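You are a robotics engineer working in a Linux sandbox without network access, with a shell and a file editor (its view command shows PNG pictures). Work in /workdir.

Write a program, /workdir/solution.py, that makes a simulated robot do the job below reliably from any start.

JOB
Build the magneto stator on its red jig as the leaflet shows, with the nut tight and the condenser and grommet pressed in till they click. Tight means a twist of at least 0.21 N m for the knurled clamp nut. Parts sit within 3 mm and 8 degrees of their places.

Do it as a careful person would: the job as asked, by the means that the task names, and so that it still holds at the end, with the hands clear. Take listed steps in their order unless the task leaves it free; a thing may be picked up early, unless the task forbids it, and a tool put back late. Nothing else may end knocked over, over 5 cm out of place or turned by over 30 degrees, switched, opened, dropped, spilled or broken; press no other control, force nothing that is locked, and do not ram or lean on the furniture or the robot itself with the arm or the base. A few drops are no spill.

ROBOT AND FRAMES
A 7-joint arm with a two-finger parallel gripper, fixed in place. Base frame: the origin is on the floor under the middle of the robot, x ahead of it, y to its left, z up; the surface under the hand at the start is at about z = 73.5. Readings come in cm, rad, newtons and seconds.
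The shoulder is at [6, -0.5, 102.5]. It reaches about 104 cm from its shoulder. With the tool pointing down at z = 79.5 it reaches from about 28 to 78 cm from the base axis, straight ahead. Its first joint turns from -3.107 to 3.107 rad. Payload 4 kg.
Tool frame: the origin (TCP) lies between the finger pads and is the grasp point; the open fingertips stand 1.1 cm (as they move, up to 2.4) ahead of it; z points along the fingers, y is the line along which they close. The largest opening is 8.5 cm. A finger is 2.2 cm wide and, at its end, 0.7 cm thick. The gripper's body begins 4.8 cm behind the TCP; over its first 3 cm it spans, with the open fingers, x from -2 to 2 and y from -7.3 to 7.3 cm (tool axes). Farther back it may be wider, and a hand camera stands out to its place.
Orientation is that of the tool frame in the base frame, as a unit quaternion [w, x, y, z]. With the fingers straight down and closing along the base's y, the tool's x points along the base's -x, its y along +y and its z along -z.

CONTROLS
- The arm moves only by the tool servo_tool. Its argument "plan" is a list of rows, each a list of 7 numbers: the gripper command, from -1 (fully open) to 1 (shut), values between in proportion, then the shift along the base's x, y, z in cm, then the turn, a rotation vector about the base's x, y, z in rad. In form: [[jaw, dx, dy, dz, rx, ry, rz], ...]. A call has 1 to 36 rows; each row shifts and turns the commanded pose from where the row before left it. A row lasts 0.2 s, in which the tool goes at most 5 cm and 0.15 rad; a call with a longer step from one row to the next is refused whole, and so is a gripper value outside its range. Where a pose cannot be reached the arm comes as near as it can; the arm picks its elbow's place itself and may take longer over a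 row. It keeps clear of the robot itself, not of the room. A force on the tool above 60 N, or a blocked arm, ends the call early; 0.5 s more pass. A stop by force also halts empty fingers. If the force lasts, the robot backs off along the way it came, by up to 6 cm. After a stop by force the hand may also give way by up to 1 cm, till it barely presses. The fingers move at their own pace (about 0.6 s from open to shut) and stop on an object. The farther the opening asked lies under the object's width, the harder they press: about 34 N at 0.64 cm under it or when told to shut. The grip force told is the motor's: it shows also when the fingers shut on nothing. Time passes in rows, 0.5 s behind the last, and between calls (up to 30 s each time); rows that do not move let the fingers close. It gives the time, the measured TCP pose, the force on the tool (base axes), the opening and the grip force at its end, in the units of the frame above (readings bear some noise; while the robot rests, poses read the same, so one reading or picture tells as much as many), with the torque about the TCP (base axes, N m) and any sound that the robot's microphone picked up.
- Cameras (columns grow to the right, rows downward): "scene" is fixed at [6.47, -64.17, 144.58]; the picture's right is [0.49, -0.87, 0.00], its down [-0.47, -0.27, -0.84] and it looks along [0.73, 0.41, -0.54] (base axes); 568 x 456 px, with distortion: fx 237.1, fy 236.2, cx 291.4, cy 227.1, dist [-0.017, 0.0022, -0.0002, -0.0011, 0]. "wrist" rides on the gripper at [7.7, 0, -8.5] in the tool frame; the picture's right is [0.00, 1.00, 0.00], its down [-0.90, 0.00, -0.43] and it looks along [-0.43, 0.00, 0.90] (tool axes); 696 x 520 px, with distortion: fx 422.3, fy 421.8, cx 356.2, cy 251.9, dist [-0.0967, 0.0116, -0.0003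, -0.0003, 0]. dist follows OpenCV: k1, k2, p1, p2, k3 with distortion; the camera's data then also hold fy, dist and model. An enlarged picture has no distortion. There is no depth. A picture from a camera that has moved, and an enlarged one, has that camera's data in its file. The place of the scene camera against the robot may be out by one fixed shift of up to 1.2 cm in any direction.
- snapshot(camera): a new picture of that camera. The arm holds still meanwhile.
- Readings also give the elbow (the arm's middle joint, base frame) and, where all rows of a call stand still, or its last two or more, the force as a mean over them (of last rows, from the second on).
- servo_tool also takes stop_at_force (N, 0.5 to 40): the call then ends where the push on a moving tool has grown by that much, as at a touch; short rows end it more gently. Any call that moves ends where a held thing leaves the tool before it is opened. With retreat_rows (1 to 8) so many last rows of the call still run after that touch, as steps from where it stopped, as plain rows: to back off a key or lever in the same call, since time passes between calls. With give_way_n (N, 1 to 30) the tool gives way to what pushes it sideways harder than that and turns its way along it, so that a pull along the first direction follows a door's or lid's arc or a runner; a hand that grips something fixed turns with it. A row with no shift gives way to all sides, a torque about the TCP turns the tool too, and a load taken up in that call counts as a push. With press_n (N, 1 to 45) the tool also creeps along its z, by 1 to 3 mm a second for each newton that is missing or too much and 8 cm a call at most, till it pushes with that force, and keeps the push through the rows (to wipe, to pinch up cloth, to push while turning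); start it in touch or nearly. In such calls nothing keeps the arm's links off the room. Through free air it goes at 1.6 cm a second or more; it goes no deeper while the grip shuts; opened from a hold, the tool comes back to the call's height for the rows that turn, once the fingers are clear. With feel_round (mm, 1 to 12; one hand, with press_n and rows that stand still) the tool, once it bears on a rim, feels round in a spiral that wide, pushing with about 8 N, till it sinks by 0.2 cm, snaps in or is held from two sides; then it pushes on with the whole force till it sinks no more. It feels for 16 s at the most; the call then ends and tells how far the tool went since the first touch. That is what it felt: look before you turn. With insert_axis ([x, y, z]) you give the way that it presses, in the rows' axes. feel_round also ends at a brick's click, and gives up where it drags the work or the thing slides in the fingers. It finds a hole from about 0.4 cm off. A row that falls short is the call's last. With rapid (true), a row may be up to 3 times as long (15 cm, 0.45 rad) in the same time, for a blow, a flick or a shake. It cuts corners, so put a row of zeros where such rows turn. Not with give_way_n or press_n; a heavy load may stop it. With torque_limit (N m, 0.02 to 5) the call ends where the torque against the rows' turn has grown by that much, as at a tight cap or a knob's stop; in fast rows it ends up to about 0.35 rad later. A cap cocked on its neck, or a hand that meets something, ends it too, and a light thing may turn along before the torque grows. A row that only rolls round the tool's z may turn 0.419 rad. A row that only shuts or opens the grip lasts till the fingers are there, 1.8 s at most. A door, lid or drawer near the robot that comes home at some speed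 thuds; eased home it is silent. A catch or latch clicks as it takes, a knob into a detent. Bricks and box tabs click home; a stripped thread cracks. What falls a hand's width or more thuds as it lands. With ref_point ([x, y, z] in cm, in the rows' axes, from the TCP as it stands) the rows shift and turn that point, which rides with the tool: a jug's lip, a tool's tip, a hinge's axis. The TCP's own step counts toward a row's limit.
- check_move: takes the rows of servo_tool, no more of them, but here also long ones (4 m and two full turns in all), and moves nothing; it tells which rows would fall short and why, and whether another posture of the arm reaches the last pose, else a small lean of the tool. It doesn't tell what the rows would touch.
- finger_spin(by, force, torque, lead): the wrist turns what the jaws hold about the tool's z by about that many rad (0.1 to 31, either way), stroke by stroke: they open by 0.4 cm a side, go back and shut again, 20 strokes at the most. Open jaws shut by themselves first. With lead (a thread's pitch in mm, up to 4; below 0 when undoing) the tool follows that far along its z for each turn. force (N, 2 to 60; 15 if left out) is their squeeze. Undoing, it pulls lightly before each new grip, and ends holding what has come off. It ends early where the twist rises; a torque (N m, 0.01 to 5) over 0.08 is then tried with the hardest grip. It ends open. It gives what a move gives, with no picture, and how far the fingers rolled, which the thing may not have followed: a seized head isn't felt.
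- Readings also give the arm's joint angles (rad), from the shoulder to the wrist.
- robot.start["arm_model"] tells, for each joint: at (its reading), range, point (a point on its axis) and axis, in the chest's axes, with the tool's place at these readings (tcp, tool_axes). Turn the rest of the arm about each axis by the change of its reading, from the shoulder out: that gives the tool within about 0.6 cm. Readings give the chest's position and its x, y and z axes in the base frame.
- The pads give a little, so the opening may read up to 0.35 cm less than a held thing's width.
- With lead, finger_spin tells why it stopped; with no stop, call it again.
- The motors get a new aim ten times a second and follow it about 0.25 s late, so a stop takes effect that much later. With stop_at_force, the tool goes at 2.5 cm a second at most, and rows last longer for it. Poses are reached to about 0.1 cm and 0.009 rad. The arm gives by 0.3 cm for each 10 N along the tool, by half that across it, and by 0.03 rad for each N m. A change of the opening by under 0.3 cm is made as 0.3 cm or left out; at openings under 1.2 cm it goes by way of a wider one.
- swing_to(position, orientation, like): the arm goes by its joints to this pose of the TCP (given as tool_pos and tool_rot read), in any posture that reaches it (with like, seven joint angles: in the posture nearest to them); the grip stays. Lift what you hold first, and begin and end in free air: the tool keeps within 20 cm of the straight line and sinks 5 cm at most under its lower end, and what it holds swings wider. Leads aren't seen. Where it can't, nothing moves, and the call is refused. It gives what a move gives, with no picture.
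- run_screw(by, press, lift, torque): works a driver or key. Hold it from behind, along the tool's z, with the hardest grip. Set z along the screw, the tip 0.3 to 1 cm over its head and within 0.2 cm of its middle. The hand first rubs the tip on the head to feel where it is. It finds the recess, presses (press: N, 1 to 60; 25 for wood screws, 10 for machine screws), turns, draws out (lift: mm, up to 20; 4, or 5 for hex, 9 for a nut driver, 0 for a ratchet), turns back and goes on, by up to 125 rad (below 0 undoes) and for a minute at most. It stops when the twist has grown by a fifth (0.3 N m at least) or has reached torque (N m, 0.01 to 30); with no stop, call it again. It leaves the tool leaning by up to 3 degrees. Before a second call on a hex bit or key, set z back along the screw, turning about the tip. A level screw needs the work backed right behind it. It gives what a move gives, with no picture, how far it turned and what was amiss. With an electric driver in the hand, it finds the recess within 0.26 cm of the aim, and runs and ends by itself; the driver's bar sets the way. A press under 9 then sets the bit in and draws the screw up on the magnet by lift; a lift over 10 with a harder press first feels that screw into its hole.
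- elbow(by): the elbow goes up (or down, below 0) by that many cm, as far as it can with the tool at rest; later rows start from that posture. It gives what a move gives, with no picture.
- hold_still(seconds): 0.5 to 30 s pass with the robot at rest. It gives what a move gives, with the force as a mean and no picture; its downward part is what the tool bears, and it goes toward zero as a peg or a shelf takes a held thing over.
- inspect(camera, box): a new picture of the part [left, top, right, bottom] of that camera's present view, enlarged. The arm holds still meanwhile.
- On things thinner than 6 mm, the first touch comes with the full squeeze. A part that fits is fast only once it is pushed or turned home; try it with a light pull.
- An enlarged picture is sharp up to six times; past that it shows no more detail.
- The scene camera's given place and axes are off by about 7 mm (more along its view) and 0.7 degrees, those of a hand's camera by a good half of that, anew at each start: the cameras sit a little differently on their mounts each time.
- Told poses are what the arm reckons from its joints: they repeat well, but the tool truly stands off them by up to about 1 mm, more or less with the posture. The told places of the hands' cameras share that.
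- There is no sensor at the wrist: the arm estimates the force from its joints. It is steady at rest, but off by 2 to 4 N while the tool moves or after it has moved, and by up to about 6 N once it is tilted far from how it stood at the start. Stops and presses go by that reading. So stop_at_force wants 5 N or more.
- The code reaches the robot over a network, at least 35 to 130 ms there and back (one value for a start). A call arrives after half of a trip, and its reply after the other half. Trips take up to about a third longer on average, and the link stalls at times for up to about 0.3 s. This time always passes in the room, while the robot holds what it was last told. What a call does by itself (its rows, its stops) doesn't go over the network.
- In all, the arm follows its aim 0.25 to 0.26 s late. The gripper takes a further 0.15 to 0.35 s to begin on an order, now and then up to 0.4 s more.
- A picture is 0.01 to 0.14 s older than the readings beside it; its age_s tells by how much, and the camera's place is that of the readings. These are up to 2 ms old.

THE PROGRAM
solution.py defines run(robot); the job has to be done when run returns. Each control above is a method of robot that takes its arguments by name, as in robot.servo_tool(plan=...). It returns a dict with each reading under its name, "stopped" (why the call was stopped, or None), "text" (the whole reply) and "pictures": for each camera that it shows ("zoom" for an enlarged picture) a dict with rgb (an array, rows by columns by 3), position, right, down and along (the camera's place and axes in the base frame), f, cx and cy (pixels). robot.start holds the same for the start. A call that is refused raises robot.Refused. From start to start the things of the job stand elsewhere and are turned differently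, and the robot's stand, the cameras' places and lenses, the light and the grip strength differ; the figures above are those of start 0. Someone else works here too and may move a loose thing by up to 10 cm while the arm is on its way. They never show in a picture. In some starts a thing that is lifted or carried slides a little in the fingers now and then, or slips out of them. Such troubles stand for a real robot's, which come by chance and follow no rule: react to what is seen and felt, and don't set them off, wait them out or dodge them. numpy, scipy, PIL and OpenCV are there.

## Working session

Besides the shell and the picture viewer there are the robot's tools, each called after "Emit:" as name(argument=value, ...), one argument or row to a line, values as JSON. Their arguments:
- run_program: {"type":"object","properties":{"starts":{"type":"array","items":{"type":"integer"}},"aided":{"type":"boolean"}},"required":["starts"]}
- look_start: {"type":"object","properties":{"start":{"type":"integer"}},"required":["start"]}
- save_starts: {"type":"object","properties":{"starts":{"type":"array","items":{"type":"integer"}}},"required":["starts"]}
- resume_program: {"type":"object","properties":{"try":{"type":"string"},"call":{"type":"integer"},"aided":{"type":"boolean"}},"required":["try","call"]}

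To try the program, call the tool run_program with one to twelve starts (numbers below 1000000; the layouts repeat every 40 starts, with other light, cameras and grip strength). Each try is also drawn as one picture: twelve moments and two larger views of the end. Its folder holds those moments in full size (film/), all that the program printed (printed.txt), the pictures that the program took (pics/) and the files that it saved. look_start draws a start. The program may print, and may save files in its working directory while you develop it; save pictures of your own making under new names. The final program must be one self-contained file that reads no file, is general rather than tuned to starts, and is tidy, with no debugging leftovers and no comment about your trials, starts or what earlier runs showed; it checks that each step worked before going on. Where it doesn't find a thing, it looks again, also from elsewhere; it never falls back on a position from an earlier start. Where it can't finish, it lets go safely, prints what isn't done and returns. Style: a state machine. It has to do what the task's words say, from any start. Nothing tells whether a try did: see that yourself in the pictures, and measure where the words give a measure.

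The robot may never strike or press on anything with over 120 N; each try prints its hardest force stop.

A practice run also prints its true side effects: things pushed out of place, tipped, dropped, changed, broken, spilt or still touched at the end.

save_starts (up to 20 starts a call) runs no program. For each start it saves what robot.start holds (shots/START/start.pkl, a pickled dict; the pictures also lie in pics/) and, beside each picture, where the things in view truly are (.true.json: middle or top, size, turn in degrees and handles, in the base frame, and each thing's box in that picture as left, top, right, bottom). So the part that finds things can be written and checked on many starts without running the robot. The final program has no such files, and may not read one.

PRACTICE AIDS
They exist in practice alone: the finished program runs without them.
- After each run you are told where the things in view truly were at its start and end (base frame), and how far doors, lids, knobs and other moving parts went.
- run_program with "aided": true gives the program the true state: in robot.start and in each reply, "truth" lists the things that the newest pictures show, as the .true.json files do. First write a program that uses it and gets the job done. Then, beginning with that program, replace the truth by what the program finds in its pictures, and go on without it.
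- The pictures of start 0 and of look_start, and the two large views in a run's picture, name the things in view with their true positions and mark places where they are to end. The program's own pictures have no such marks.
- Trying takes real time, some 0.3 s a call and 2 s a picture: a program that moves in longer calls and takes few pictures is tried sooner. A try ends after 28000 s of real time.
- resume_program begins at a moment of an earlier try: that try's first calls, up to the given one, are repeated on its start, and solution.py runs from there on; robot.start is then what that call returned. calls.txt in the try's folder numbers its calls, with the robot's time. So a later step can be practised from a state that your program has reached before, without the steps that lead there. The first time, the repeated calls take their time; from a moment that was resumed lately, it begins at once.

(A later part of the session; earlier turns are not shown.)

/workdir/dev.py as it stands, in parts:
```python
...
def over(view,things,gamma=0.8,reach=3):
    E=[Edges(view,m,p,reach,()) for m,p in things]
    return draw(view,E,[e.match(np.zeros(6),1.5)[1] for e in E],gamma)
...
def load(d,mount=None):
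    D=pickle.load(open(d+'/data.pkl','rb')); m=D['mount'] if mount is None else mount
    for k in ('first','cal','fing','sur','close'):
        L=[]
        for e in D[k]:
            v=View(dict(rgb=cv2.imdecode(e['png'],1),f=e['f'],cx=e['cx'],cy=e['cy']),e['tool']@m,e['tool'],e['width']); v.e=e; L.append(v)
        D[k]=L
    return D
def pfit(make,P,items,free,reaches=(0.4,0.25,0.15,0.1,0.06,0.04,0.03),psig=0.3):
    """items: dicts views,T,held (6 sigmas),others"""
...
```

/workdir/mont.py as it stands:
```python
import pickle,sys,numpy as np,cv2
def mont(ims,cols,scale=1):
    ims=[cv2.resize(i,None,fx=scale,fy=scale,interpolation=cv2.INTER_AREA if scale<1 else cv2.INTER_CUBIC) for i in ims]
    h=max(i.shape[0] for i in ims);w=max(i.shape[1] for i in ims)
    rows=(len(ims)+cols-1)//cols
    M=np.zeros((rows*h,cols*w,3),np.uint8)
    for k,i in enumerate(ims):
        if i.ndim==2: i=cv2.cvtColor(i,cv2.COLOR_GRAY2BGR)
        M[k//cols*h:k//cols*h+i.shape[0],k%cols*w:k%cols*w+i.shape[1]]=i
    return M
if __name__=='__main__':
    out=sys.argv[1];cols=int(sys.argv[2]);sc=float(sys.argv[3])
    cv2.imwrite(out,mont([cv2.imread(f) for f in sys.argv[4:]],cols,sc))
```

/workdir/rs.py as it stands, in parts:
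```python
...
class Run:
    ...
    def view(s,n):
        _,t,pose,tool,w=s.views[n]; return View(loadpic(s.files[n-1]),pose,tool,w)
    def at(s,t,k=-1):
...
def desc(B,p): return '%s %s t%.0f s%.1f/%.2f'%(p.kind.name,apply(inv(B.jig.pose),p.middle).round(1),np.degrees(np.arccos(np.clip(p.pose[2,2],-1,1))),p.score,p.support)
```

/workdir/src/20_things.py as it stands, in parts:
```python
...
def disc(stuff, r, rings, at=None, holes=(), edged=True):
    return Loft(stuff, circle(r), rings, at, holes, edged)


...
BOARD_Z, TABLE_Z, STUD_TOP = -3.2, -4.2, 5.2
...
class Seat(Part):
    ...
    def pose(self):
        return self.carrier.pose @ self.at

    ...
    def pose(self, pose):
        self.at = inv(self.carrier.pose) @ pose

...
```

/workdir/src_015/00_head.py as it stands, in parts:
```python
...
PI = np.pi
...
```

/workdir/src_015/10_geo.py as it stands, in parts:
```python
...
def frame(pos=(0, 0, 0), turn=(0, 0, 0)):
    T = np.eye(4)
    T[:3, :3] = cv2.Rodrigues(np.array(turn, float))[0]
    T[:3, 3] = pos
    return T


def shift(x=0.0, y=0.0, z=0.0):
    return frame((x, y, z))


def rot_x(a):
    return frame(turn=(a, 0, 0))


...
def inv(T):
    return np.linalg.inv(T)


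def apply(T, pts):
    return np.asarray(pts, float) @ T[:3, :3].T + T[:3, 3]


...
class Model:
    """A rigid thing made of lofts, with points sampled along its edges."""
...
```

```bash
cd /workdir && cat src/70_job.py
```

```text
# ---------------------------------------------------------------- the job

NUT_TWIST = 0.35
CLICKERS = GROMMET, CONDENSER


class GiveUp(Exception):
    """The job can't be finished."""


class Setback(Exception):
    """A step went wrong and has to be tried again."""


def red_patches(view, z):
    """Jig poses for the red patches in a view, with how far each is from the jig's size."""
    r, g, b = np.moveaxis(view.smooth + 4, 2, 0)
    red = ((r > 1.55 * g) & (g < 1.45 * b) & (r > 1.4 * b)).astype(np.uint8)
    count, label = cv2.connectedComponents(cv2.morphologyEx(red, cv2.MORPH_CLOSE, np.ones((5, 5))))
    patches = [np.argwhere(label == k)[:, ::-1] for k in range(1, count)]
    boxes = [cv2.minAreaRect(view.ground(uv, z)[:, :2].astype(np.float32)) for uv in patches if len(uv) > 40]
    return [(norm(np.array(sides) - 12), frame((*middle, z + 1.2), EZ * np.radians(angle)))
            for middle, sides, angle in boxes]


class Job:
    """The state machine: each state is a method that returns the next state."""

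    def __init__(self, robot):
        self.arm = Arm(robot)
        self.eyes = Eyes(self.arm)
        self.rng = np.random.default_rng(0)
        self.bench = self.overview = self.seat = self.target = None
        self.part = self.grip = self.guess = self.lost_at = None
        self.tries, self.shunned, self.cramped, self.trouble = Counter(), [], [], ''
        self.reviewed = False

    def run(self):
        state = self.find_jig
        while state:
            try:
                state = state()
            except (Setback, self.arm.robot.Refused) as setback:
                self.trouble, state = str(setback), self.recover
            except GiveUp as reason:
                self.trouble, state = str(reason), self.give_up

    def attempt(self, what, most):
        """Counts a try for the present seat; returns how many went before it."""
        self.tries[self.seat, what] += 1
        if self.tries[self.seat, what] > most:
            raise GiveUp(f'too many tries at {what}')
        return self.tries[self.seat, what] - 1

    # ------------------------------------------------------------ moving and looking

    def planner(self, target=None):
        return Planner(self.arm, self.bench, target)

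    def held(self):
        return self.grip.part(self.arm.pose)

    def holds(self):
        return self.grip and abs(self.arm.width - self.grip.width + 0.1) < 0.45

    def check_hold(self):
        if self.grip and not self.holds():
            raise Setback('the part has left the fingers')

    def let_go(self, play=0.45):
        self.part, width, self.grip = self.held(), self.grip.width, None
        self.arm.grip(width + 2 * play)

    def go(self, goal):
        """Travels to the goal, clear of everything."""
        load = apply(inv(self.grip.at), self.grip.kind.model.skin[0][::4]) if self.grip else NOTHING
        poses = self.planner().route(goal, load)
        if poses is None:
            raise Setback('no free way')
        self.arm.follow(poses)
        self.check_hold()
        off, askew = gap(self.arm.pose, goal)
        if self.arm.stopped or off > 0.4 or askew > 0.06:
            raise Setback('the arm did not arrive')

    def rise(self, height):
        self.arm.move(moved(self.arm.aim, EZ * height), step=2.5)

    def withdraw(self):
        """Draws the held part out of its seat, if it is in there, and lifts it clear."""
        seat = self.target
        if seat.engages(self.held()):
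            out = seat.run + 0.5 - seat.short(self.held())
            if self.arm.creep(moved(self.arm.aim, -seat.way * out), 25, 0.3):
                self.check_hold()
                return False
        self.arm.move(moved(self.arm.aim, 3 * EZ), step=1.0)
        self.check_hold()
        return True

    def look(self, point, radius, count=2, distance=24, whim=0.0):
        """Views of the point from several sides; whim makes the choice of sides less regular."""
        self.arm.asked, views, planner = OPEN, [], self.planner()
        for _ in range(count):
            options = planner.outlooks(self.eyes, point, distance)
            costs = [cost + whim * self.rng.random() +
                     sum(12 * max(0.5 - norm(way - unit(v.eye - point)), 0) for v in views)
                     for cost, _, way in options]
            goal = next((options[k][1] for k in np.argsort(costs)[:12] if planner.route(options[k][1])), None)
            if goal is not None:
                self.go(goal)
                views.append(self.eyes.snap(point, radius))
        return views

    def refit_carrier(self, views, carrier, others):
        """Draws the part that carries a seat onto the views."""
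        held = trust(carrier.pose, carrier.pose, (0.06, 0.06, 0.01), (0.001, 0.001, 0.015))
        fit = Fit(views, carrier.kind.model, carrier.pose, 0.3, others + self.bench.standing(carrier)[2:], held)
        if fit.seen > 8 * len(views) and fit.support > 0.5:
            carrier.pose = fit.pose

    def refit_grip(self, view):
        """Measures how the held part sits in the fingers, where it may have slid."""
        view.width, part = self.grip.width, self.grip.part(view.tool)
        model, about = part.kind.model, moved(view.tool, part.middle - view.tool[:3, 3])
        swing = 1 / max(1, model.radius / 2)
        firm = Fit([view], model, part.pose, 0.3, (),
                   trust(part.pose, about, (0.12, 0.04, 0.05), (0.02, 0.06 * swing, 0.02)))
        slid = Fit([view], model, part.pose, 0.9, (),
                   trust(part.pose, about, (0.4, 0.05, 0.4), (0.04, 0.3 * swing, 0.05)))
        fit = slid if slid.support > firm.support + 0.1 else firm
        if fit.support > 0.55:
            self.grip.at = inv(fit.pose) @ view.tool
        return fit.support > 0.55

    # ------------------------------------------------------------ getting to know the bench

    def find_jig(self):
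        n = self.attempt('finding the jig', 9)
        bearing = (0, -0.6, 0.6)[n % 3] + 0.25 * (n // 3)
        point = np.r_[(self.arm.shoulder + apply(rot_z(bearing), (55 - 5 * (n // 3), 0, 0)))[:2], TABLE_TOP]
        self.arm.asked = OPEN
        self.arm.face_front()
        self.arm.move(self.eyes.viewpoint(point, bearing + 0.2, 46, 0.3))
        self.overview = self.eyes.snap()
        miss, self.guess = min(red_patches(self.overview, TABLE_TOP + 3), key=lambda p: p[0], default=(9, None))
        return self.calibrate if miss < 3 + n // 3 else self.find_jig

    def calibrate(self):
        jig, arm, eyes, views = self.guess, self.arm, self.eyes, []
        point = jig[:3, 3]
        bearing = np.arctan2(*(point - arm.shoulder)[1::-1])
        for yaw, slant, side in ((0.2, 0.15, -0.24), (0.2, 0.55, 0.24), (1.7, 0.45, 0),
                                 (3.3, 0.15, 0.24), (3.3, 0.4, -0.24)):
            arm.move(eyes.viewpoint(point, bearing + yaw, 25.5, slant, side))
            views.append(eyes.snap(point, 7.5))
        held = trust(jig, jig, 1, (0.01, 0.01, 0.2))
        poses = [Fit(views, JIG, jig @ rot_z(k * PI / 2), 1.5, held=held).pose for k in range(4)]
        jig = max(poses, key=lambda pose: sum(
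            np.log(sample(v.smooth, v.pixels(apply(pose @ TRIANGLE, [[[0, 0, 0]]])))[0, 0, 1] + 20) for v in views))
        arm.move(eyes.viewpoint(apply(jig, (-16, 0, TABLE_Z)), bearing + 1.7, 30, 0.1))
        finger_views = []
        for width in (5.0, 2.0):
            arm.grip(width)
            finger_views.append(eyes.snap(apply(arm.pose, (0, 0, 0.5)), 3.0))
        jig = eyes.calibrate(views, finger_views, jig)
        if Fit(views, JIG, jig, 0.05, held=trust(jig, jig, 0.002, 0.0005)).support < 0.75:
            return self.find_jig
        self.bench = Bench(jig, views)
        return self.survey

    def survey(self):
        """Looks over the whole bench, cell by cell; farther out from the third time on."""
        n, bench, seen = self.attempt('searching the bench', 4), self.bench, []
        xs, ys = ((-15, 1, 17), (27, 9, -9, -27)) if n < 2 else ((-30, -13, 4, 20), range(45, -46, -18))
        for row, y in enumerate(ys):
            for x in xs[::-1 if row % 2 else 1]:
                point = apply(bench.jig.pose, (x, y, BOARD_Z))
                seen += [(view, point) for view in self.look(point, 11.5, 1, 36, n + bool(self.seat))]
        if not self.seat:
            bench.find_leaflet([self.overview] + [v for v, point in seen if apply(inv(bench.leaflet), point)[0] > -9])
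        bench.loose = []
        for view, point in seen:
            bench.study([view], point, 12.5, afresh=False)
        return self.choose if self.seat else self.next_seat

    # ------------------------------------------------------------ getting a part

    def next_seat(self):
        seats = self.bench.seats
        self.seat = self.target = next((seat for seat in seats if not seat.filled), None)
        self.shunned, self.cramped, self.lost_at = [], [], None
        if not self.reviewed and self.seat in (None, next((s for s in seats if s.kind is PEG), None)):
            return self.review
        if not self.seat:
            return self.finish
        return self.check if self.seat.tried else self.choose

    def choose(self):
        """Settles on the loose part to fetch next."""
        def merit(part):
            return (min(part.score / part.kind.model.radius ** 2, 5.5) + 0.5 * part.flips -
                    0.01 * norm(part.middle - self.arm.pose[:3, 3]) -
                    2 * sum(norm(part.middle - place) < 1 for place in self.cramped))

        right = [part for part in self.bench.loose if part.kind is self.seat.kind]
        if self.lost_at is not None or not right:
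            return self.search
        self.part = max(right, key=merit)
        return self.locate

    def search(self):
        """Looks for a missing part: round where it was last, among doubtful finds, then everywhere."""
        self.attempt('finding it', 30)
        bench, point, self.lost_at = self.bench, self.lost_at, None
        if point is not None:
            point[2] = bench.jig.pose[2, 3] + BOARD_Z
            bench.study(self.look(point, 13, 1, 38, 1), point, 14)
            return self.choose
        wanted = Counter(seat.kind for seat in bench.seats if not seat.filled)
        found = Counter(part.kind for part in bench.loose)
        doubtful = [part for part in bench.loose + bench.lumps if part.views < 2 and self.seat.kind in part.rivals
                    and (part in bench.lumps or found[part.kind] > wanted[part.kind])]
        if not doubtful:
            return self.survey
        part = min(doubtful, key=lambda part: part.score / part.kind.model.radius ** 2)
        part.views = 2
        bench.study(self.look(part.middle, part.kind.model.radius + 3.5), part.middle, part.kind.model.radius + 2)
        return self.choose

    def locate(self):
        """Takes a close look at the chosen part and at what lies round it."""
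        n = self.attempt('looking at it', 60)
        kind, point, radius = self.part.kind, self.part.middle, self.part.kind.model.radius + 3
        views = self.look(point, radius + 0.5, 2, 22 + radius * 0.6, min(n / 4, 2))
        found = [part for part in self.bench.study(views, point, radius - 1) if part.kind is kind]
        if not found:
            self.lost_at = point
            return self.choose
        self.part = min(found, key=lambda part: norm(part.middle - point))
        return self.pick if norm(self.part.middle - point) < 2 else self.locate

    def pick(self):
        self.attempt('picking it up', 24)
        arm, part = self.arm, self.part
        planner = self.planner(part)
        choice = planner.pick(part, self.seat if part.kind is self.seat.kind else None, self.shunned)
        choice = choice or planner.clutch(part, self.shunned)
        if not choice:
            return self.make_room
        grip, play = choice
        tool = part.pose @ grip.at
        up = unit(EZ - tool[2, 1] * tool[:3, 1])
        self.shunned.append(tool)
        arm.asked = grip.width + 2 * play
        self.go(moved(tool, 3.2 * up))
        view = self.eyes.snap(part.middle, part.kind.model.radius + 0.8)
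        held = trust(part.pose, frame(part.middle), (0.08, 0.08, 0.01), (0.004, 0.004, 0.04))
        fit = Fit([view], part.kind.model, part.pose, 0.3, self.bench.standing()[1:], held)
        if fit.support < 0.5 or Part(part.kind, fit.pose).miss(part.pose)[0] > 0.35:
            return self.locate
        part.pose = Part(part.kind, fit.pose).like(part.pose)
        tool = part.pose @ grip.at
        arm.move(moved(tool, 2.2 * up))
        arm.creep(tool, 7, 0.3)
        if gap(arm.pose, tool)[0] > 0.25:
            raise Setback('the fingers met something')
        grip.at = stepped(grip.at, step_between(tool, arm.pose) * (1, 0, 1, 0, 1, 0))
        arm.grip(0)
        if not grip.square and arm.width > 1:
            grip.width = arm.width
        self.grip, self.target = grip, self.seat
        self.bench.loose.remove(part)
        self.check_hold()
        if not self.withdraw():
            return self.insert
        self.shunned.pop()
        return self.carry

    def make_room(self):
        """Turns to another part of the kind, or to a neighbour that is in the fingers' way."""
        n, part = self.attempt('making room to grip it', 12), self.part
        self.cramped.append(part.middle)
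        near = [other for other in self.bench.loose if other is not part and
                norm(other.middle - part.middle) < other.kind.model.radius + part.kind.model.radius + 1 + n]
        near = [other for other in near if all(norm(other.middle - place) > 1 for place in self.cramped)]
        if not near or part.kind is not self.seat.kind:
            return self.choose
        self.part = min(near, key=lambda other: norm(other.middle - part.middle) - other.kind.model.radius)
        return self.locate

    def carry(self):
        """Takes the held part over its seat if it can go in as it is held."""
        self.attempt('carrying it', 24)
        planner, grip = self.planner(), self.grip
        entry = planner.entry([self.seat], grip) or planner.entry(self.bench.stopovers(grip.kind), grip)
        if not entry:
            return self.set_down
        seat, pose = entry
        self.target = seat
        self.go(moved(pose, EZ * (2.6 if seat.kind in COILS else 1.2) - seat.way * (seat.run + 0.3)) @ grip.at)
        return self.align

    def set_down(self):
        """Puts the held part on a free spot, as near to upright as the grip allows."""
        arm, grip = self.arm, self.grip
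        rest = self.planner().rest_pose(grip, self.seat if grip.kind is self.seat.kind else None)
        if not rest:
            raise Setback('no free spot')
        pose, drop = rest
        pose = moved(pose, EZ * drop)
        self.go(moved(pose, 2 * EZ) @ grip.at)
        self.refit_grip(self.eyes.snap(self.held().middle, grip.kind.model.radius + 0.9))
        pose = Part(grip.kind, pose).like(self.held().pose)
        arm.move(moved(pose, 0.7 * EZ) @ grip.at)
        arm.creep(moved(pose, EZ * (0 if drop > 0.2 else -0.4)) @ grip.at, 5, 0.08)
        self.check_hold()
        return self.leave

    def leave(self):
        """Lets go of a part that is to be picked up again."""
        self.let_go()
        self.rise(4)
        self.bench.loose.append(self.part)
        return self.locate if self.part.kind is self.seat.kind else self.choose

    # ------------------------------------------------------------ building it in

    def align(self):
        """Brings the held part to the mouth of its seat, by views that show them both."""
        arm, seat, grip = self.arm, self.target, self.grip
        for n in range(4):
            view = self.eyes.snap(self.held().middle - EZ * (n == 0), max(grip.kind.model.radius, 3.2) + 0.5)
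            if not self.refit_grip(view):
                self.withdraw()
                return self.set_down
            self.refit_carrier([view], seat.carrier, [grip.part(view.tool).solid])
            pose = seat.like(self.held().pose)
            tool = moved(pose, -seat.way * (seat.run + 0.3)) @ grip.at
            off, askew = gap(arm.aim, tool)
            if n == 0:
                if self.planner().seat_costs(seat, pose, grip.at[None], grip.width, 0, 0.15) == np.inf:
                    self.rise(2)
                    return self.carry if self.attempt('finding room for the fingers', 9) % 2 == 0 else self.set_down
                arm.move(moved(tool, EZ * (arm.aim[2, 3] - tool[2, 3])))
            touched = arm.creep(tool, 7, 0.4)
            self.check_hold()
            if touched:
                raise Setback('the part met something')
            if off < 0.12 and askew < 0.03:
                break
        return self.insert

    def insert(self):
        arm, seat = self.arm, self.target
        n, arm.clicked = self.attempt('fitting it', 9), False
        beyond = 0.25 if seat.kind is NUT or not seat.spare else 0
        end = moved(seat.like(self.held().pose), seat.way * (beyond - seat.spare)) @ self.grip.at
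        enough = min(seat.spare + 0.45, seat.run - 0.25)
        arm.creep(end, 7, 0.1)
        self.check_hold()
        if seat.short(self.held()) > enough:
            arm.feel(seat.way, 10)
            self.check_hold()
            if seat.kind in COILS and seat.short(self.held()) < seat.spare:
                arm.move(moved(arm.aim, seat.way * (seat.short(self.held()) - seat.spare)), step=0.4)
        if seat.short(self.held()) > enough and self.withdraw():
            return self.set_down if n % 3 == 2 else self.carry
        if seat is not self.seat:
            return self.leave
        seat.tried = True
        if seat.kind is NUT:
            return self.tighten
        if seat.kind in CLICKERS:
            self.push(seat.way, 28)
        self.let_go(0.3)
        if seat.kind in COILS:
            arm.move(moved(arm.aim, -seat.way * 2.3), step=1.2)
            return self.push_coil
        self.rise(5)
        return self.check

    def push(self, way, force):
        """Pushes on till the force has grown by that much."""
        self.arm.creep(moved(self.arm.aim, way * (0.5 + 0.06 * force)), force, 0.12)

    def push_coil(self):
        """Pushes the coil home with a finger on either side of its pole."""
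        arm, seat = self.arm, self.seat
        n = self.attempt('pushing it home', 5)
        yaw, arm.asked = np.arctan2(seat.way[1], seat.way[0]), 1.95
        home = seat.middle - seat.way * 1.85 + EZ * (tip(arm.asked) - 0.25)
        start = self.planner().handiest([upright(home - seat.way * (seat.run - 0.6), yaw + a) for a in (0, PI)])
        self.go(moved(start, 2.5 * EZ))
        if arm.creep(start, 7, 0.5):
            raise Setback('the fingers met something')
        arm.creep(moved(start, seat.way * seat.run), 7 + 3 * n, 0.15)
        arm.move(moved(arm.aim, -seat.way * 0.5))
        self.rise(5)
        return self.check

    def press(self):
        """Pushes the part down into its seat with the fingertips."""
        arm, seat = self.arm, self.seat
        n = self.attempt('pressing it in', 4)
        arm.asked = 0
        top = apply(self.part.pose, seat.kind.model.corners)[:, 2].max() + tip(0)
        tool = self.planner().handiest([upright((*seat.middle[:2], top), yaw) for yaw in np.arange(12) * PI / 6])
        self.go(moved(tool, EZ))
        arm.creep(moved(tool, -0.5 * EZ), 6, 0.12)
        self.push(-EZ, 40 if seat.kind in CLICKERS else 8 + 6 * n)
        self.rise(5)
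        return self.check

    def tighten(self):
        """Spins the nut down till it takes the twist, and once more to be sure of it."""
        arm, seat, stops = self.arm, self.seat, 0
        self.grip, arm.asked = None, NUT.pinches[0][1] + 1.4
        lowest = seat.middle[2] - 0.35 + tip(NUT.pinches[0][1])
        for _ in range(8):
            arm.call('finger_spin', by=31, force=20, torque=NUT_TWIST, lead=1.25)
            stops = stops + 1 if 'twist' in str(arm.stopped) else 0
            if stops == 2:
                break
            arm.move(upright((*seat.middle[:2], max(lowest, arm.pose[2, 3] - 0.35)), yaw_and_lean(arm.pose)[0]))
        seat.locked = stops == 2
        self.rise(5)
        return self.check

    def check(self):
        """Looks whether the part sits in its seat, and if not, what it needs."""
        seat, bench = self.seat, self.bench
        n = self.attempt('checking it', 16)
        for whim in (min(n, 2), 3, 3):
            views = self.look(seat.middle, max(seat.kind.model.radius, 3.5) + 0.5, 2, 24, whim)
            self.refit_carrier(views, seat.carrier, [seat.solid])
            self.part = bench.seated(views, seat)
            if self.part:
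                break
        else:
            seat.tried, self.lost_at = False, seat.middle
            return self.choose
        short = seat.short(self.part)
        if seat.kind in CLICKERS:
            seat.locked |= self.arm.clicked or (short < 0.1 and self.tries[seat, 'pressing it in'] > 1)
        if short < 0.22 and (seat.locked or seat.kind not in (NUT, *CLICKERS)):
            if seat.kind.is_wide:
                seat.pose = moved(self.part.pose, seat.way * short)
            seat.filled, self.reviewed = True, False
            return self.next_seat
        if seat.kind in COILS:
            return self.push_coil
        if seat.kind not in (PLATE, CORE, WASHER, NUT):
            return self.press
        bench.loose.append(self.part)
        seat.tried = False
        return self.pick

    def review(self):
        """Looks the stator over from all round: what no longer sits right is checked again."""
        self.attempt('looking the stator over', 5)
        bench = self.bench
        views = self.look(bench.jig.pose[:3, 3] + 2 * EZ, 8.5, 3, 27)
        for seat in bench.seats:
            if seat.filled and not seat.kind.is_wide and seat.kind is not WASHER:
                part = bench.seated(views, seat)
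                seat.filled = bool(part) and seat.short(part) < 0.25
        self.reviewed = True
        return self.next_seat

    # ------------------------------------------------------------ setbacks and endings

    def recover(self):
        self.attempt(f'getting on after "{self.trouble}"', 10)
        if self.holds():
            return self.carry if self.withdraw() else self.insert
        if self.grip:
            self.lost_at, self.grip = self.held().middle, None
        self.rise(4)
        if not self.seat:
            return self.find_jig if not self.bench else self.next_seat if self.bench.loose else self.survey
        return self.check if self.seat.tried else self.choose

    def give_up(self):
        with suppress(Setback, self.arm.robot.Refused):
            if self.holds() and self.withdraw():
                self.set_down()
        with suppress(self.arm.robot.Refused):
            if self.holds():
                self.arm.creep(moved(self.arm.aim, -20 * EZ), 5, 0.2)
                self.let_go()
            self.rise(8)
        left = [seat.kind.name for seat in self.bench.seats if not seat.filled] if self.bench else ['everything']
        print(f'Stopped: {self.trouble}. Not done: {", ".join(left) or "the last check"}.')

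    def finish(self):
        self.rise(5)
        print('The stator is built.')


def run(robot):
    Job(robot).run()
```

```bash
cd /workdir && cat probes/debug.py mk.sh lg.sh ev.sh pv.py rs.py dev.py; ls; ls runs 2>/dev/null | tail -20
```

```text
# ======== development harness (not part of the final program)
import os, time, re, pickle, traceback
np.set_printoptions(suppress=True, precision=2, linewidth=200)
_START = int(re.findall(r'start(\d+)', os.getcwd())[-1]) if re.findall(r'start(\d+)', os.getcwd()) else -1
_LOG = open('log.txt', 'w', buffering=1)
_T = dict(t=0.0, n=0, pic=0, calls=0, t0=time.time(), job=None)
def log(*a): print('%6.1f' % _T['t'], *a, file=_LOG)
def _jig(p):
    j = _T['job']
    return apply(inv(j.bench.jig.pose), p) if j and j.bench else np.asarray(p)
_KEYS = set()
class _Robot:
    def __init__(s, r): s.r, s.start, s.Refused = r, r.start, r.Refused
    def __getattr__(s, name):
        def call(**k):
            _T['calls'] += 1
            r = getattr(s.r, name)(**k)
            if name in ('inspect', 'snapshot'): return r
            _T['t'] = r.get('time_s', _T['t'])
            o = {a: (np.round(b, 2) if a == 'insert_axis' else b) for a, b in k.items() if a != 'plan'}
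            tx = r['text']
            extra = ' | '.join(l for l in tx.split('\n') if l.strip() and not re.match(r'(time_s|tool_pos|tool_rot|contact_force|moment|grip_width|finger_force|joint angles|elbow|chest)', l))
            if 'tool_pos' in r:
                log('    #%d %s %d' % (_T['calls'], name[:6], len(k.get('plan', []))), o or '', _jig(r['tool_pos']), 'F', np.round(r['contact_force'], 0), 'w', r['grip_width'], 'e%.0f' % r['elbow'][2], 'q7 %.1f' % r['joint angles'][6], extra[:420])
            return r
        return call
_fit0 = Fit.__init__
def _fit(self, views, model, pose, reach, others=(), held=None):
    import sys
    who = sys._getframe(1).f_code.co_name
    _fit0(self, views, model, pose, reach, others, held)
    if who in ('polish', 'calibrate', '<listcomp>', 'find_leaflet', 'lay_flat', '<genexpr>'): return
    _T['n'] += 1
    a, b = apply(pose, model.middle), apply(self.pose, model.middle)
    R = views[0].tool[:3, :3] if who == 'refit_grip' else np.eye(3)
    log('   fit%d %s sup %.2f seen %.0f' % (_T['n'], who, self.support, self.seen), 'shift', (b - a) @ R, 'turn', np.degrees(turn_of(self.pose @ inv(pose)) @ R).round(1))
    ims = []
    for v, e, sc in zip(views, self.edges, self.scores):
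        im = (255 * (v.rgb[..., ::-1] / 255.) ** 0.8).astype(np.uint8).copy()
        for (u, w), s in zip(e.uv, sc): cv2.circle(im, (int(u * 8), int(w * 8)), 9, (0, 255, 0) if s > .15 else (0, 0, 255), -1, cv2.LINE_AA, 3)
        cv2.putText(im, '%d %s' % (_T['n'], who), (5, 25), 0, 0.9, (0, 255, 255), 2); ims.append(cv2.resize(im, (696, 520)))
    os.makedirs('fit', exist_ok=True); cv2.imwrite('fit/%03d.jpg' % _T['n'], np.hstack(ims[:2]))
Fit.__init__ = _fit
def _desc(p): return '%s %s t%.0f s%.0f/%.2f' % (p.kind.name, _jig(p.middle).round(1), np.degrees(np.arccos(np.clip(p.pose[2, 2], -1, 1))), getattr(p, 'score', 0), getattr(p, 'support', 0))
_study0 = Bench.study
def _study(self, views, point, radius, *a, **k):
    r = _study0(self, views, point, radius, *a, **k)
    if r or len(views) > 1: log('   study', '; '.join(_desc(p) for p in r))
    return r
Bench.study = _study
_pick0 = Planner.pick
def _pick(self, part, seat, *a, **k):
    r = _pick0(self, part, seat, *a, **k)
    if r and 'least' not in k:
        g = r[0]; pin = [q for q in part.kind.pinches if q[1] == g.width][0]; o = apply(inv(g.at), pin[0][:3, 3]); T = part.pose @ g.at
        log('   plan w%.2f tilt%.0f cam%s u%.2f d%.2f play%.2f' % (g.width, np.degrees(tilt_of(T)), 'hi' if T[2, 0] > 0 else 'lo', o[0], tip(g.width) - o[2], r[1]))
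    return r
Planner.pick = _pick
_cl0 = Planner.clutch
def _cl(self, part, *a):
    r = _cl0(self, part, *a); log('   clutch', r and ('w%.2f tilt%.0f' % (r[0].width, np.degrees(tilt_of(part.pose @ r[0].at))), r[0].at[:3, 1])); return r
Planner.clutch = _cl
def _wrap(name):
    f = getattr(Job, name)
    def g(self):
        log(name.upper(), self.seat.kind.name if self.seat else '', self.trouble if name in ('recover', 'give_up') else '', 'p%d' % _T['pic'], '(real %.0f cpu %.0f)' % (time.time() - _T['t0'], time.process_time()) if name == 'next_seat' else '')
        _dump(); r = f(self)
        return r
    g.__name__ = name
    setattr(Job, name, g)
for _n, _f in list(vars(Job).items()):
    if callable(_f) and _f.__code__.co_argcount == 1 and _n not in ('run', 'held', 'check_hold', 'holds', 'withdraw'): _wrap(_n)
_snap0 = Eyes.snap
def _snap(self, *a, **k):
    v = _snap0(self, *a, **k); _T['pic'] += 1
    j = _T['job']; _VIEWS.append((_T['pic'], _T['t'], v.pose, v.tool, v.width))
    return v
_VIEWS = []
Eyes.snap = _snap
def _dump():
    j = _T['job']
    if j.bench:
        B = j.bench
        _STATES.append(dict(t=_T['t'], pic=_T['pic'], jig=B.jig.pose, leaflet=B.leaflet, colour=B.colour, mount=j.eyes.mount, loose=[(p.kind.name, p.pose) for p in B.loose], lumps=[(p.kind.name, p.pose) for p in B.lumps],
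            seats=[(s.kind.name, s.at, s.filled) for s in B.seats], seat=B.seats.index(j.seat) if j.seat else None, part=j.part and (j.part.kind.name, j.part.pose), grip=j.grip and (j.grip.kind.name, j.grip.at, j.grip.width), tool=j.arm.pose, roll=j.arm.roll))
        pickle.dump(dict(states=_STATES, views=_VIEWS), open('state.pkl', 'wb'))
_STATES = []
_SKIP = {}
_ns = Job.next_seat
def _next(self):
    if not hasattr(self, 'cut'):
        self.cut = True; log('   loose', Counter(p.kind.name for p in self.bench.loose), 'lumps', [_desc(p) for p in self.bench.lumps])
        self.bench.seats = [s for k, s in enumerate(self.bench.seats) if k not in _SKIP.get(_START, ())]
    return _ns(self)
Job.next_seat = _next
def run(robot):
    job = _T['job'] = Job(_Robot(robot))
    try:
        job.run()
    except Exception as e:
        log(traceback.format_exc()); print(repr(e)[:150])
    print('filled', sum(s.filled for s in job.bench.seats) if job.bench else 0, 'sim %.0f real %.0f cpu %.0f' % (_T['t'], time.time() - _T['t0'], time.process_time()))
#!/bin/bash
cd /workdir; cat src/*.py probes/debug.py > solution.py; [ -n "$1" ] && echo "$1" >> solution.py; python3 -m pyflakes solution.py 2>/dev/null; python3 -c "import ast;ast.parse(open('solution.py').read())"
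#!/bin/bash
# lg.sh run from to [grep -v pattern]
sed -E 's/ ?\|? ?joints allow a turn[^]]*\]//; s/mean force: [^]]*\]//; s/; the commanded pose now lies.*got//; s/the force on the tool changed by as much as was asked/FORCE/; s/\{.stop_at_force.: ([0-9]+)\}/sf\1/; s/servo_ //; s/  +/ /g' /workdir/runs/$1/log.txt | awk -v a=${2:-0} -v b=${3:-99999} '$1+0>=a && $1+0<=b'
#!/bin/bash
# ev.sh run... : compact state sequence per seat; only lines that differ from the plain sequence
for r in "$@"; do python3 - "$r" <<'P'
import sys,re
r=sys.argv[1]; cur=None; out=[]
ab={'CHOOSE':'c','LOCATE':'l','PICK':'p','CARRY':'y','ALIGN':'a','INSERT':'i','CHECK':'k','PUSH_COIL':'u','TIGHTEN':'t','PRESS':'P','SET_DOWN':'D','LEAVE':'v','REVIEW':'r','SEARCH':'S','SURVEY':'V','MAKE_ROOM':'M','NEXT_SEAT':'','FIND_JIG':'j','CALIBRATE':'b','FINISH':'f','NUDGE':'N'}
for l in open(f'/workdir/runs/{r}/log.txt'):
    m=re.match(r'\s*([\d.]+) ([A-Z_]{4,}) (.*?)\s*p\d+',l)
    if m:
        t,s,k=m.groups()
        if s=='NEXT_SEAT' or cur is None: cur=[float(t),'','']; out.append(cur)
        if s in ab: cur[2]+=ab[s]; cur[1]=cur[1] or (k if s!='NEXT_SEAT' else '')
        else: cur[2]+='[%s %s]'%(s[:3],' '.join(k.split()[-3:]))
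    elif 'since the first touch' in l and '#' in l: cur[2]+='~'
    elif 'heard' in l and '#' in l: cur[2]+='<%s>'%re.search(r'heard: ([\w ,]+)',l).group(1).strip()
    elif 'Error' in l: cur[2]+=l.strip()
plain=('clpyaik','clpyaiuk','clpyaitk','clpyai<snap>k','clpyai<click>k','r','f','jbV','')
print(r,'|',' | '.join('%.0f %s %s'%(t,k[:6],s) for t,k,s in out if s not in plain))
P
done
"""pv.py cols scale crop run:n,n ... -> v/a.png ; n = picture number in the log (pN), fN = fit picture"""
import sys,glob,os,cv2
from mont import mont
ims=[]; c=float(sys.argv[3])
for a in sys.argv[4:]:
    r,ns=a.split(':'); fs=sorted(glob.glob(f'runs/{r}/pics/*zoom.png'),key=lambda f:int(os.path.basename(f).split('_')[0]))
    for n in ns.split(','):
        im=cv2.imread(f'runs/{r}/fit/{int(n[1:]):03d}.jpg')[:,:696] if n[0]=='f' else cv2.resize(cv2.imread(fs[int(n)-1]),(696,520))
        im=im[int(260*(1-c)):int(260*(1+c)),int(348*(1-c)):int(348*(1+c))].copy(); cv2.putText(im,n,(4,im.shape[0]-8),0,0.8,(255,255,255),2); ims.append(im)
cv2.imwrite('v/a.png',mont(ims,int(sys.argv[1]),float(sys.argv[2])))
"""Replay of a run's state.pkl: R=Run('013_start4'); R.view(n); B,arm,S=R.at(t)"""
from dev import *
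import time
KN={k.name:k for k in KINDS}
class Run:
    def __init__(s,r):
        s.r=r; d=pickle.load(open(f'runs/{r}/state.pkl','rb')); s.states=d['states']; s.views={v[0]:v for v in d['views']}
        s.files=sorted(glob.glob(f'runs/{r}/pics/*zoom.png'),key=lambda f:int(os.path.basename(f).split('_')[0])); s.start=int(r.split('start')[1])
    def view(s,n):
        _,t,pose,tool,w=s.views[n]; return View(loadpic(s.files[n-1]),pose,tool,w)
    def at(s,t,k=-1):
        S=[x for x in s.states if x['t']<=t+0.06]; S=[x for x in S if x['t']==S[-1]['t']][k]
        B=Bench.__new__(Bench); B.jig=Part(Kind('jig',JIG,[],[]),S['jig']); B.colour=S['colour']; B.leaflet=S['leaflet']
        full=leaflet_steps(B.jig); B.seats=[]; i=0
        for name,at,filled in S['seats']:
            while full[i].kind.name!=name: i+=1
            full[i].at,full[i].filled=at,filled; B.seats.append(full[i]); i+=1
        B.rack=[Seat(PEG,Part(B.jig.kind,B.jig.pose),at,1.25,.7,tilt=MOST_TILT) for at in RACK_HOLES]
        B.loose=[Part(KN[n],T) for n,T in S['loose']]; B.lumps=[Part(KN[n],T) for n,T in S['lumps']]
        class FR: start=pickle.load(open('shots/0/start.pkl','rb'))
        arm=Arm(FR); arm.pose=arm.aim=S['tool']; arm.roll=S['roll']
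        S=dict(S); S['seat']=None if S['seat'] is None else B.seats[S['seat']]
        if S['part']: S['part']=next((p for p in B.loose if np.allclose(p.pose,S['part'][1])),Part(KN[S['part'][0]],S['part'][1]))
        if S['grip']: S['grip']=Grip(KN[S['grip'][0]],*S['grip'][1:])
        return B,arm,S
def desc(B,p): return '%s %s t%.0f s%.1f/%.2f'%(p.kind.name,apply(inv(B.jig.pose),p.middle).round(1),np.degrees(np.arccos(np.clip(p.pose[2,2],-1,1))),p.score,p.support)
import glob,json,os,sys,pickle
_g=globals()
for _f in sorted(glob.glob('/workdir/src/*.py')):
    exec(compile(open(_f).read(),_f,'exec'),_g)
from mont import mont
def loadpic(f):
    d=json.load(open(f[:-4]+'.json')); d['rgb']=cv2.imread(f)[...,::-1].copy(); return d
np.set_printoptions(suppress=True,precision=3,linewidth=160)
def draw(view,edges=(),scores=(),gamma=0.8):
    im=(255*(view.rgb[...,::-1]/255.)**gamma).astype(np.uint8).copy()
    for e,sc in zip(edges,scores):
        for (u,w),s in zip(e.uv,sc): cv2.circle(im,(int(u*8),int(w*8)),8,(0,255,0) if s>.15 else (0,0,255),-1,cv2.LINE_AA,3)
    return im
def over(view,things,gamma=0.8,reach=3):
    E=[Edges(view,m,p,reach,()) for m,p in things]
    return draw(view,E,[e.match(np.zeros(6),1.5)[1] for e in E],gamma)
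def truth(s):
    th={}
    for c in ('scene','wrist'):
        for t in json.load(open(f'/workdir/shots/{s%40}/pics/000_{c}.true.json'))['things']: th[(t['name'],tuple(t['centre']))]=t
    return list(th.values())
def load(d,mount=None):
    D=pickle.load(open(d+'/data.pkl','rb')); m=D['mount'] if mount is None else mount
    for k in ('first','cal','fing','sur','close'):
        L=[]
        for e in D[k]:
            v=View(dict(rgb=cv2.imdecode(e['png'],1),f=e['f'],cx=e['cx'],cy=e['cy']),e['tool']@m,e['tool'],e['width']); v.e=e; L.append(v)
        D[k]=L
    return D
def pfit(make,P,items,free,reaches=(0.4,0.25,0.15,0.1,0.06,0.04,0.03),psig=0.3):
    """items: dicts views,T,held (6 sigmas),others"""
    P0=dict(P)
    for reach in reaches:
        M=make(P); dM=[]
        for k in free:
            for e in (1e-5,-1e-5):
                M2=make({**P,k:P[k]+e})
                if len(M2.pts)==len(M.pts): break
            dM.append((M2.pts-M.pts)/e)
        nf=len(free); n=nf+6*len(items); S=[]
        H0=np.diag(np.r_[[psig]*nf,np.concatenate([it['held'] for it in items])]**-2.0)
        for j,it in enumerate(items):
            for v in it['views']:
                px=max(3,reach*v.scale(apply(it['T'],M.middle)*0+v.ground(v.size/2,it['T'][2,3])))
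                E=Edges(v,M,it['T'],px,[*v.fingers(),*it.get('others',())])
                if not len(E.uv): continue
                E.jacobian=np.c_[np.array([(E.jacobian[:,:3]*d[E.idx]).sum(1) for d in dM]).T.reshape(len(E.uv),nf),E.jacobian]
                ch=np.zeros((nf+6,n)); ch[:nf,:nf]=np.eye(nf); ch[nf:,nf+6*j:nf+6*j+6]=np.eye(6); S.append((E,px,ch))
        home=np.zeros(n); home[:nf]=[(P0[k]-P[k])/psig**2 for k in free]
        x=best_step(S,H0,home,False)
        for j,k in enumerate(free): P[k]+=x[j]
        for j,it in enumerate(items): it['T']=stepped(it['T'],x[nf+6*j:nf+6*j+6])
    sc=np.concatenate([E.match(ch@x,1.5)[1] for E,_,ch in S])
    print('support',(sc>.15).mean().round(2),{k:round(float(P[k]),3) for k in free})
    return P
SETS=sorted(os.path.dirname(d) for d in glob.glob('/workdir/runs/0[01]*/data.pkl'))
NAMES={'stator back plate':'plate','six pole core':'core','thick clamp washer':'washer','knurled clamp nut':'nut','copper lighting coil':'copper coil','green charge coil':'green coil','blue battery coil':'blue coil','white locking peg':'peg','yellow terminal block':'terminal block','black pulse pickup':'pickup','black cable grommet':'grommet','silver condenser':'condenser'}
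def pairs(D):
    out={}
    for v in D['close']:
        t=v.e['thing']; out.setdefault((t['name'],tuple(t['centre'])),(t,[]))[1].append(v)
    return [(NAMES[t['name']],t,vs) for t,vs in out.values() if t['name'] in NAMES]
c1.pkl
c1.py
c2.py
c3.py
c4.py
c5.py
c6.py
c7.py
dev.py
ev.sh
flt.py
fm.py
g1.py
g2.py
lg.sh
m1.pkl
m1.py
m2.py
m3.py
m4.py
m5.py
m6.py
m7.py
m8.py
mk.sh
mont.py
n1.py
n2.py
n3.py
n4.py
n5.py
n6.py
n7.py
p1.py
p2.py
p3.py
p4.py
pics
probes
prog.py
pv.py
rp.py
rs.py
runs
scene0.pkl
scene1.pkl
scene10.pkl
scene11.pkl
scene12.pkl
scene13.pkl
scene2.pkl
scene3.pkl
scene4.pkl
scene5.pkl
scene6.pkl
scene7.pkl
scene8.pkl
scene9.pkl
shape.py
shots
solution.py
src
src_015
st.py
start0
t1.py
t2.py
tab.py
v
xlib.py
011_start0
011_start1
011_start5
012_start1
013_start0
013_start1
013_start2
013_start3
013_start4
013_start5
014_start2
014_start36
015_start10
015_start12
015_start14
015_start2
015_start6
015_start7
015_start8
015_start9
```

```bash
cd /workdir && ./ev.sh 015_start8 | cut -c1-700; ./lg.sh 015_start8 200 420 | cut -c1-260 | head -90; python3 pv.py 2 0.8 0.7 015_start8:46,47,48,49
```

```text
015_start8 | 183 nut clpyD[REC left the fingers]cSclpyaitkpyaitkpyaitkpyaitkpyaitkpyaitkpyaitkpyaitkpyaitkpyai[GIV at fitting it]D
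 201.0 #124 3 [-12.11 3.34 8.14] F [-1. 1. 1.] w 0.0 e137 q7 -0.3
 201.0 CHOOSE nut p44 
 201.0 SEARCH nut p44 
 203.8 #125 11 [ -5.6 -10.83 20.28] F [-2. 1. 1.] w 8.48 e138 q7 -0.5
 203.8 study nut [-13.7 -2.2 -3.5] t0 s31/0.98; washer [-11.1 -3. -1.8] t111 s5/0.84
 203.8 CHOOSE nut p45 
 203.8 LOCATE nut p45 
 207.6 #127 7 [-9.31 -5.68 9.66] F [0. 1. 1.] w 8.48 e138 q7 -0.7
 210.5 #129 11 [-14.49 -7.75 9.72] F [ 0. 1. -0.] w 8.48 e140 q7 -1.6
 210.5 study nut [-13.9 -2.1 -3.8] t1 s32/0.93
 210.5 PICK nut p47 
 210.5 plan w3.00 tilt1 camhi u0.00 d0.30 play0.55
 216.4 #131 17 [-13.84 -2. 1.67] F [ 0. -0. 2.] w 4.16 e136 q7 -0.4
 216.4 fit29 pick sup 0.73 seen 26 shift [-0.05 -0.01 0.01] turn [-0. -0.1 1. ]
 217.3 #133 1 [-13.84 -2. 0.74] F [-1. -0. 1.] w 4.16 e135 q7 -0.4
 219.7 #134 9 sf7 [-13.9 -2.07 -1.43] F [ 0. -0. 1.] w 4.16 e134 q7 -0.5
 221.3 #135 1 [-13.9 -2.07 -1.42] F [ 0. -0. 1.] w 2.96 e134 q7 -0.5 
 222.7 #136 4 [-13.85 -2.14 1.59] F [-0. 0. -1.] w 2.96 e136 q7 -0.4
 222.7 CARRY nut p48 
 224.9 #137 8 [ 0.06 -0.02 9.77] F [-1. 1. -1.] w 2.96 e132 q7 -0.3
 224.9 ALIGN nut p48 
 224.9 fit30 refit_grip sup 0.92 seen 25 shift [-0.02 -0. 0.02] turn [ 0.5 -0.1 -0.5]
 224.9 fit31 refit_grip sup 0.92 seen 26 shift [-0.02 -0. 0.01] turn [ 0.7 -0.2 -0.7]
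 224.9 fit32 refit_carrier sup 0.95 seen 56 shift [-0.02 -0.01 0. ] turn [-0. -0.1 -0.2]
 225.9 #139 1 [ 0.03 -0.06 9.82] F [-1. 1. -1.] w 2.96 e132 q7 -0.3
 227.3 #140 4 sf7 [ 0. -0.07 8.65] F [ 0. 1. -1.] w 2.96 e132 q7 -0.3
 227.3 fit33 refit_grip sup 0.90 seen 26 shift [-0.01 0. 0. ] turn [-0.1 -0.1 -0.1]
 227.3 fit34 refit_grip sup 0.89 seen 26 shift [-0.01 -0. 0.01] turn [-0.1 -0.2 -0.4]
 227.3 fit35 refit_carrier sup 0.96 seen 51 shift [-0.01 0.01 -0. ] turn [-0. -0. 0.]
 228.2 #142 1 sf7 [ 0.03 -0.06 8.7 ] F [ 0. 1. -1.] w 2.96 e132 q7 -0.3
 228.2 INSERT nut p50 
 232.0 #143 16 sf7 [ 0.03 -0.03 7.21] F [0. 1. 0.] w 2.96 e131 q7 -0.3
 232.0 TIGHTEN nut p50 
 253.3 #144 finger 0 {'by': 31, 'force': 20, 'torque': 0.35, 'lead': 1.25} [ 0.14 -0.6 7.63] F [-0. -0. 1.] w 0.0 e132 q7 -0.3 | fingers rolled: 3.142 | strokes: 2 | stopped: the grip shut on nothing
 254.6 #145 1 [-0.1 -0.05 7.27] F [-0. 0. -0.] w 4.44 e132 q7 -0.3
 288.6 #146 finger 0 {'by': 31, 'force': 20, 'torque': 0.35, 'lead': 1.25} [ 0.1 -0.71 7.65] F [-0. 2. 0.] w 0.0 e132 q7 -0.2 | fingers rolled: 6.283 | strokes: 3 | stopped: the grip shut on nothing
 289.9 #147 1 [-0.01 -0.05 7.29] F [ 0. -0. -0.] w 4.44 e132 q7 -0.3
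 312.0 #148 finger 0 {'by': 31, 'force': 20, 'torque': 0.35, 'lead': 1.25} [0.01 0.22 7.63] F [ 0. -0. 2.] w 0.0 e132 q7 -0.2 | fingers rolled: 3.142 | strokes: 2 | stopped: the grip shut on nothing
 313.2 #149 1 [-0.02 -0.04 7.27] F [-0. -2. 2.] w 4.48 e132 q7 -0.2
 372.9 #150 finger 0 {'by': 31, 'force': 20, 'torque': 0.35, 'lead': 1.25} [0.02 0.05 7.32] F [-0. 2. -0.] w 3.12 e129 q7 -2.9 | fingers rolled: 12.566 | strokes: 5
 374.2 #151 1 [-0.04 -0.04 6.95] F [ 1. 1. -0.] w 4.4 e128 q7 -2.9
```

View /workdir/v/a.png

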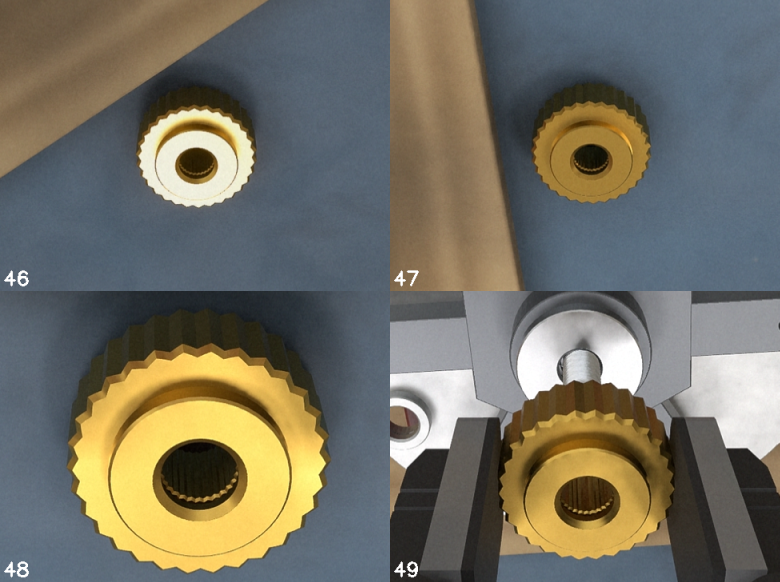

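```bash
cd /workdir && cat > q1.py <<'E'
from rs import *
R=Run('015_start8'); B,arm,S=R.at(216.4)
p=S['part']; print(desc(B,p))
def make(P):
    return Model([disc('brass', P['R'], [(P['h'],P['c0']), P['h']+0.07, 1.34, (1.4, 0.06)], holes=[disc(None, 0.43, [P['h'], 1.4])]),
                  disc('brass', P['r'], [0, P['h']], holes=[disc(None, P['hr'], [0, P['h']])])])
vs=[R.view(n) for n in (46,47,48)]
T=frame(p.middle)@rot_x(PI)@shift(z=-0.7); T[2,3]=B.jig.pose[2,3]+TABLE_Z+1.4
P=dict(R=1.465,h=0.4,c0=0.06,r=1.0,hr=0.53)
it=[dict(views=vs,T=T,held=[0.2,0.2,0.1,0.01,0.01,0.1])]
pfit(make,P,it,['R','h','r','hr'])
print(apply(inv(B.jig.pose),it[0]['T'][:3,3]))
cv2.imwrite('v/a.png',mont([over(v,[(make(P),it[0]['T'])]) for v in vs[1:]],2,0.9))
E
python3 q1.py; grep -h -B1 -A3 "knurled" shots/0/pics/000_scene.true.json | head -30; python3 - <<'E'
import json
for t in json.load(open('/workdir/shots/0/pics/000_scene.true.json'))['things']:
    if 'nut' in t['name']: print(t)
E
```

```text
nut [-13.9  -2.1  -3.8] t1 sinf/1.00
support 0.88 {'R': 1.466, 'h': 0.295, 'r': 1.014, 'hr': 0.518}
[-13.88   -2.104  -2.725]
```

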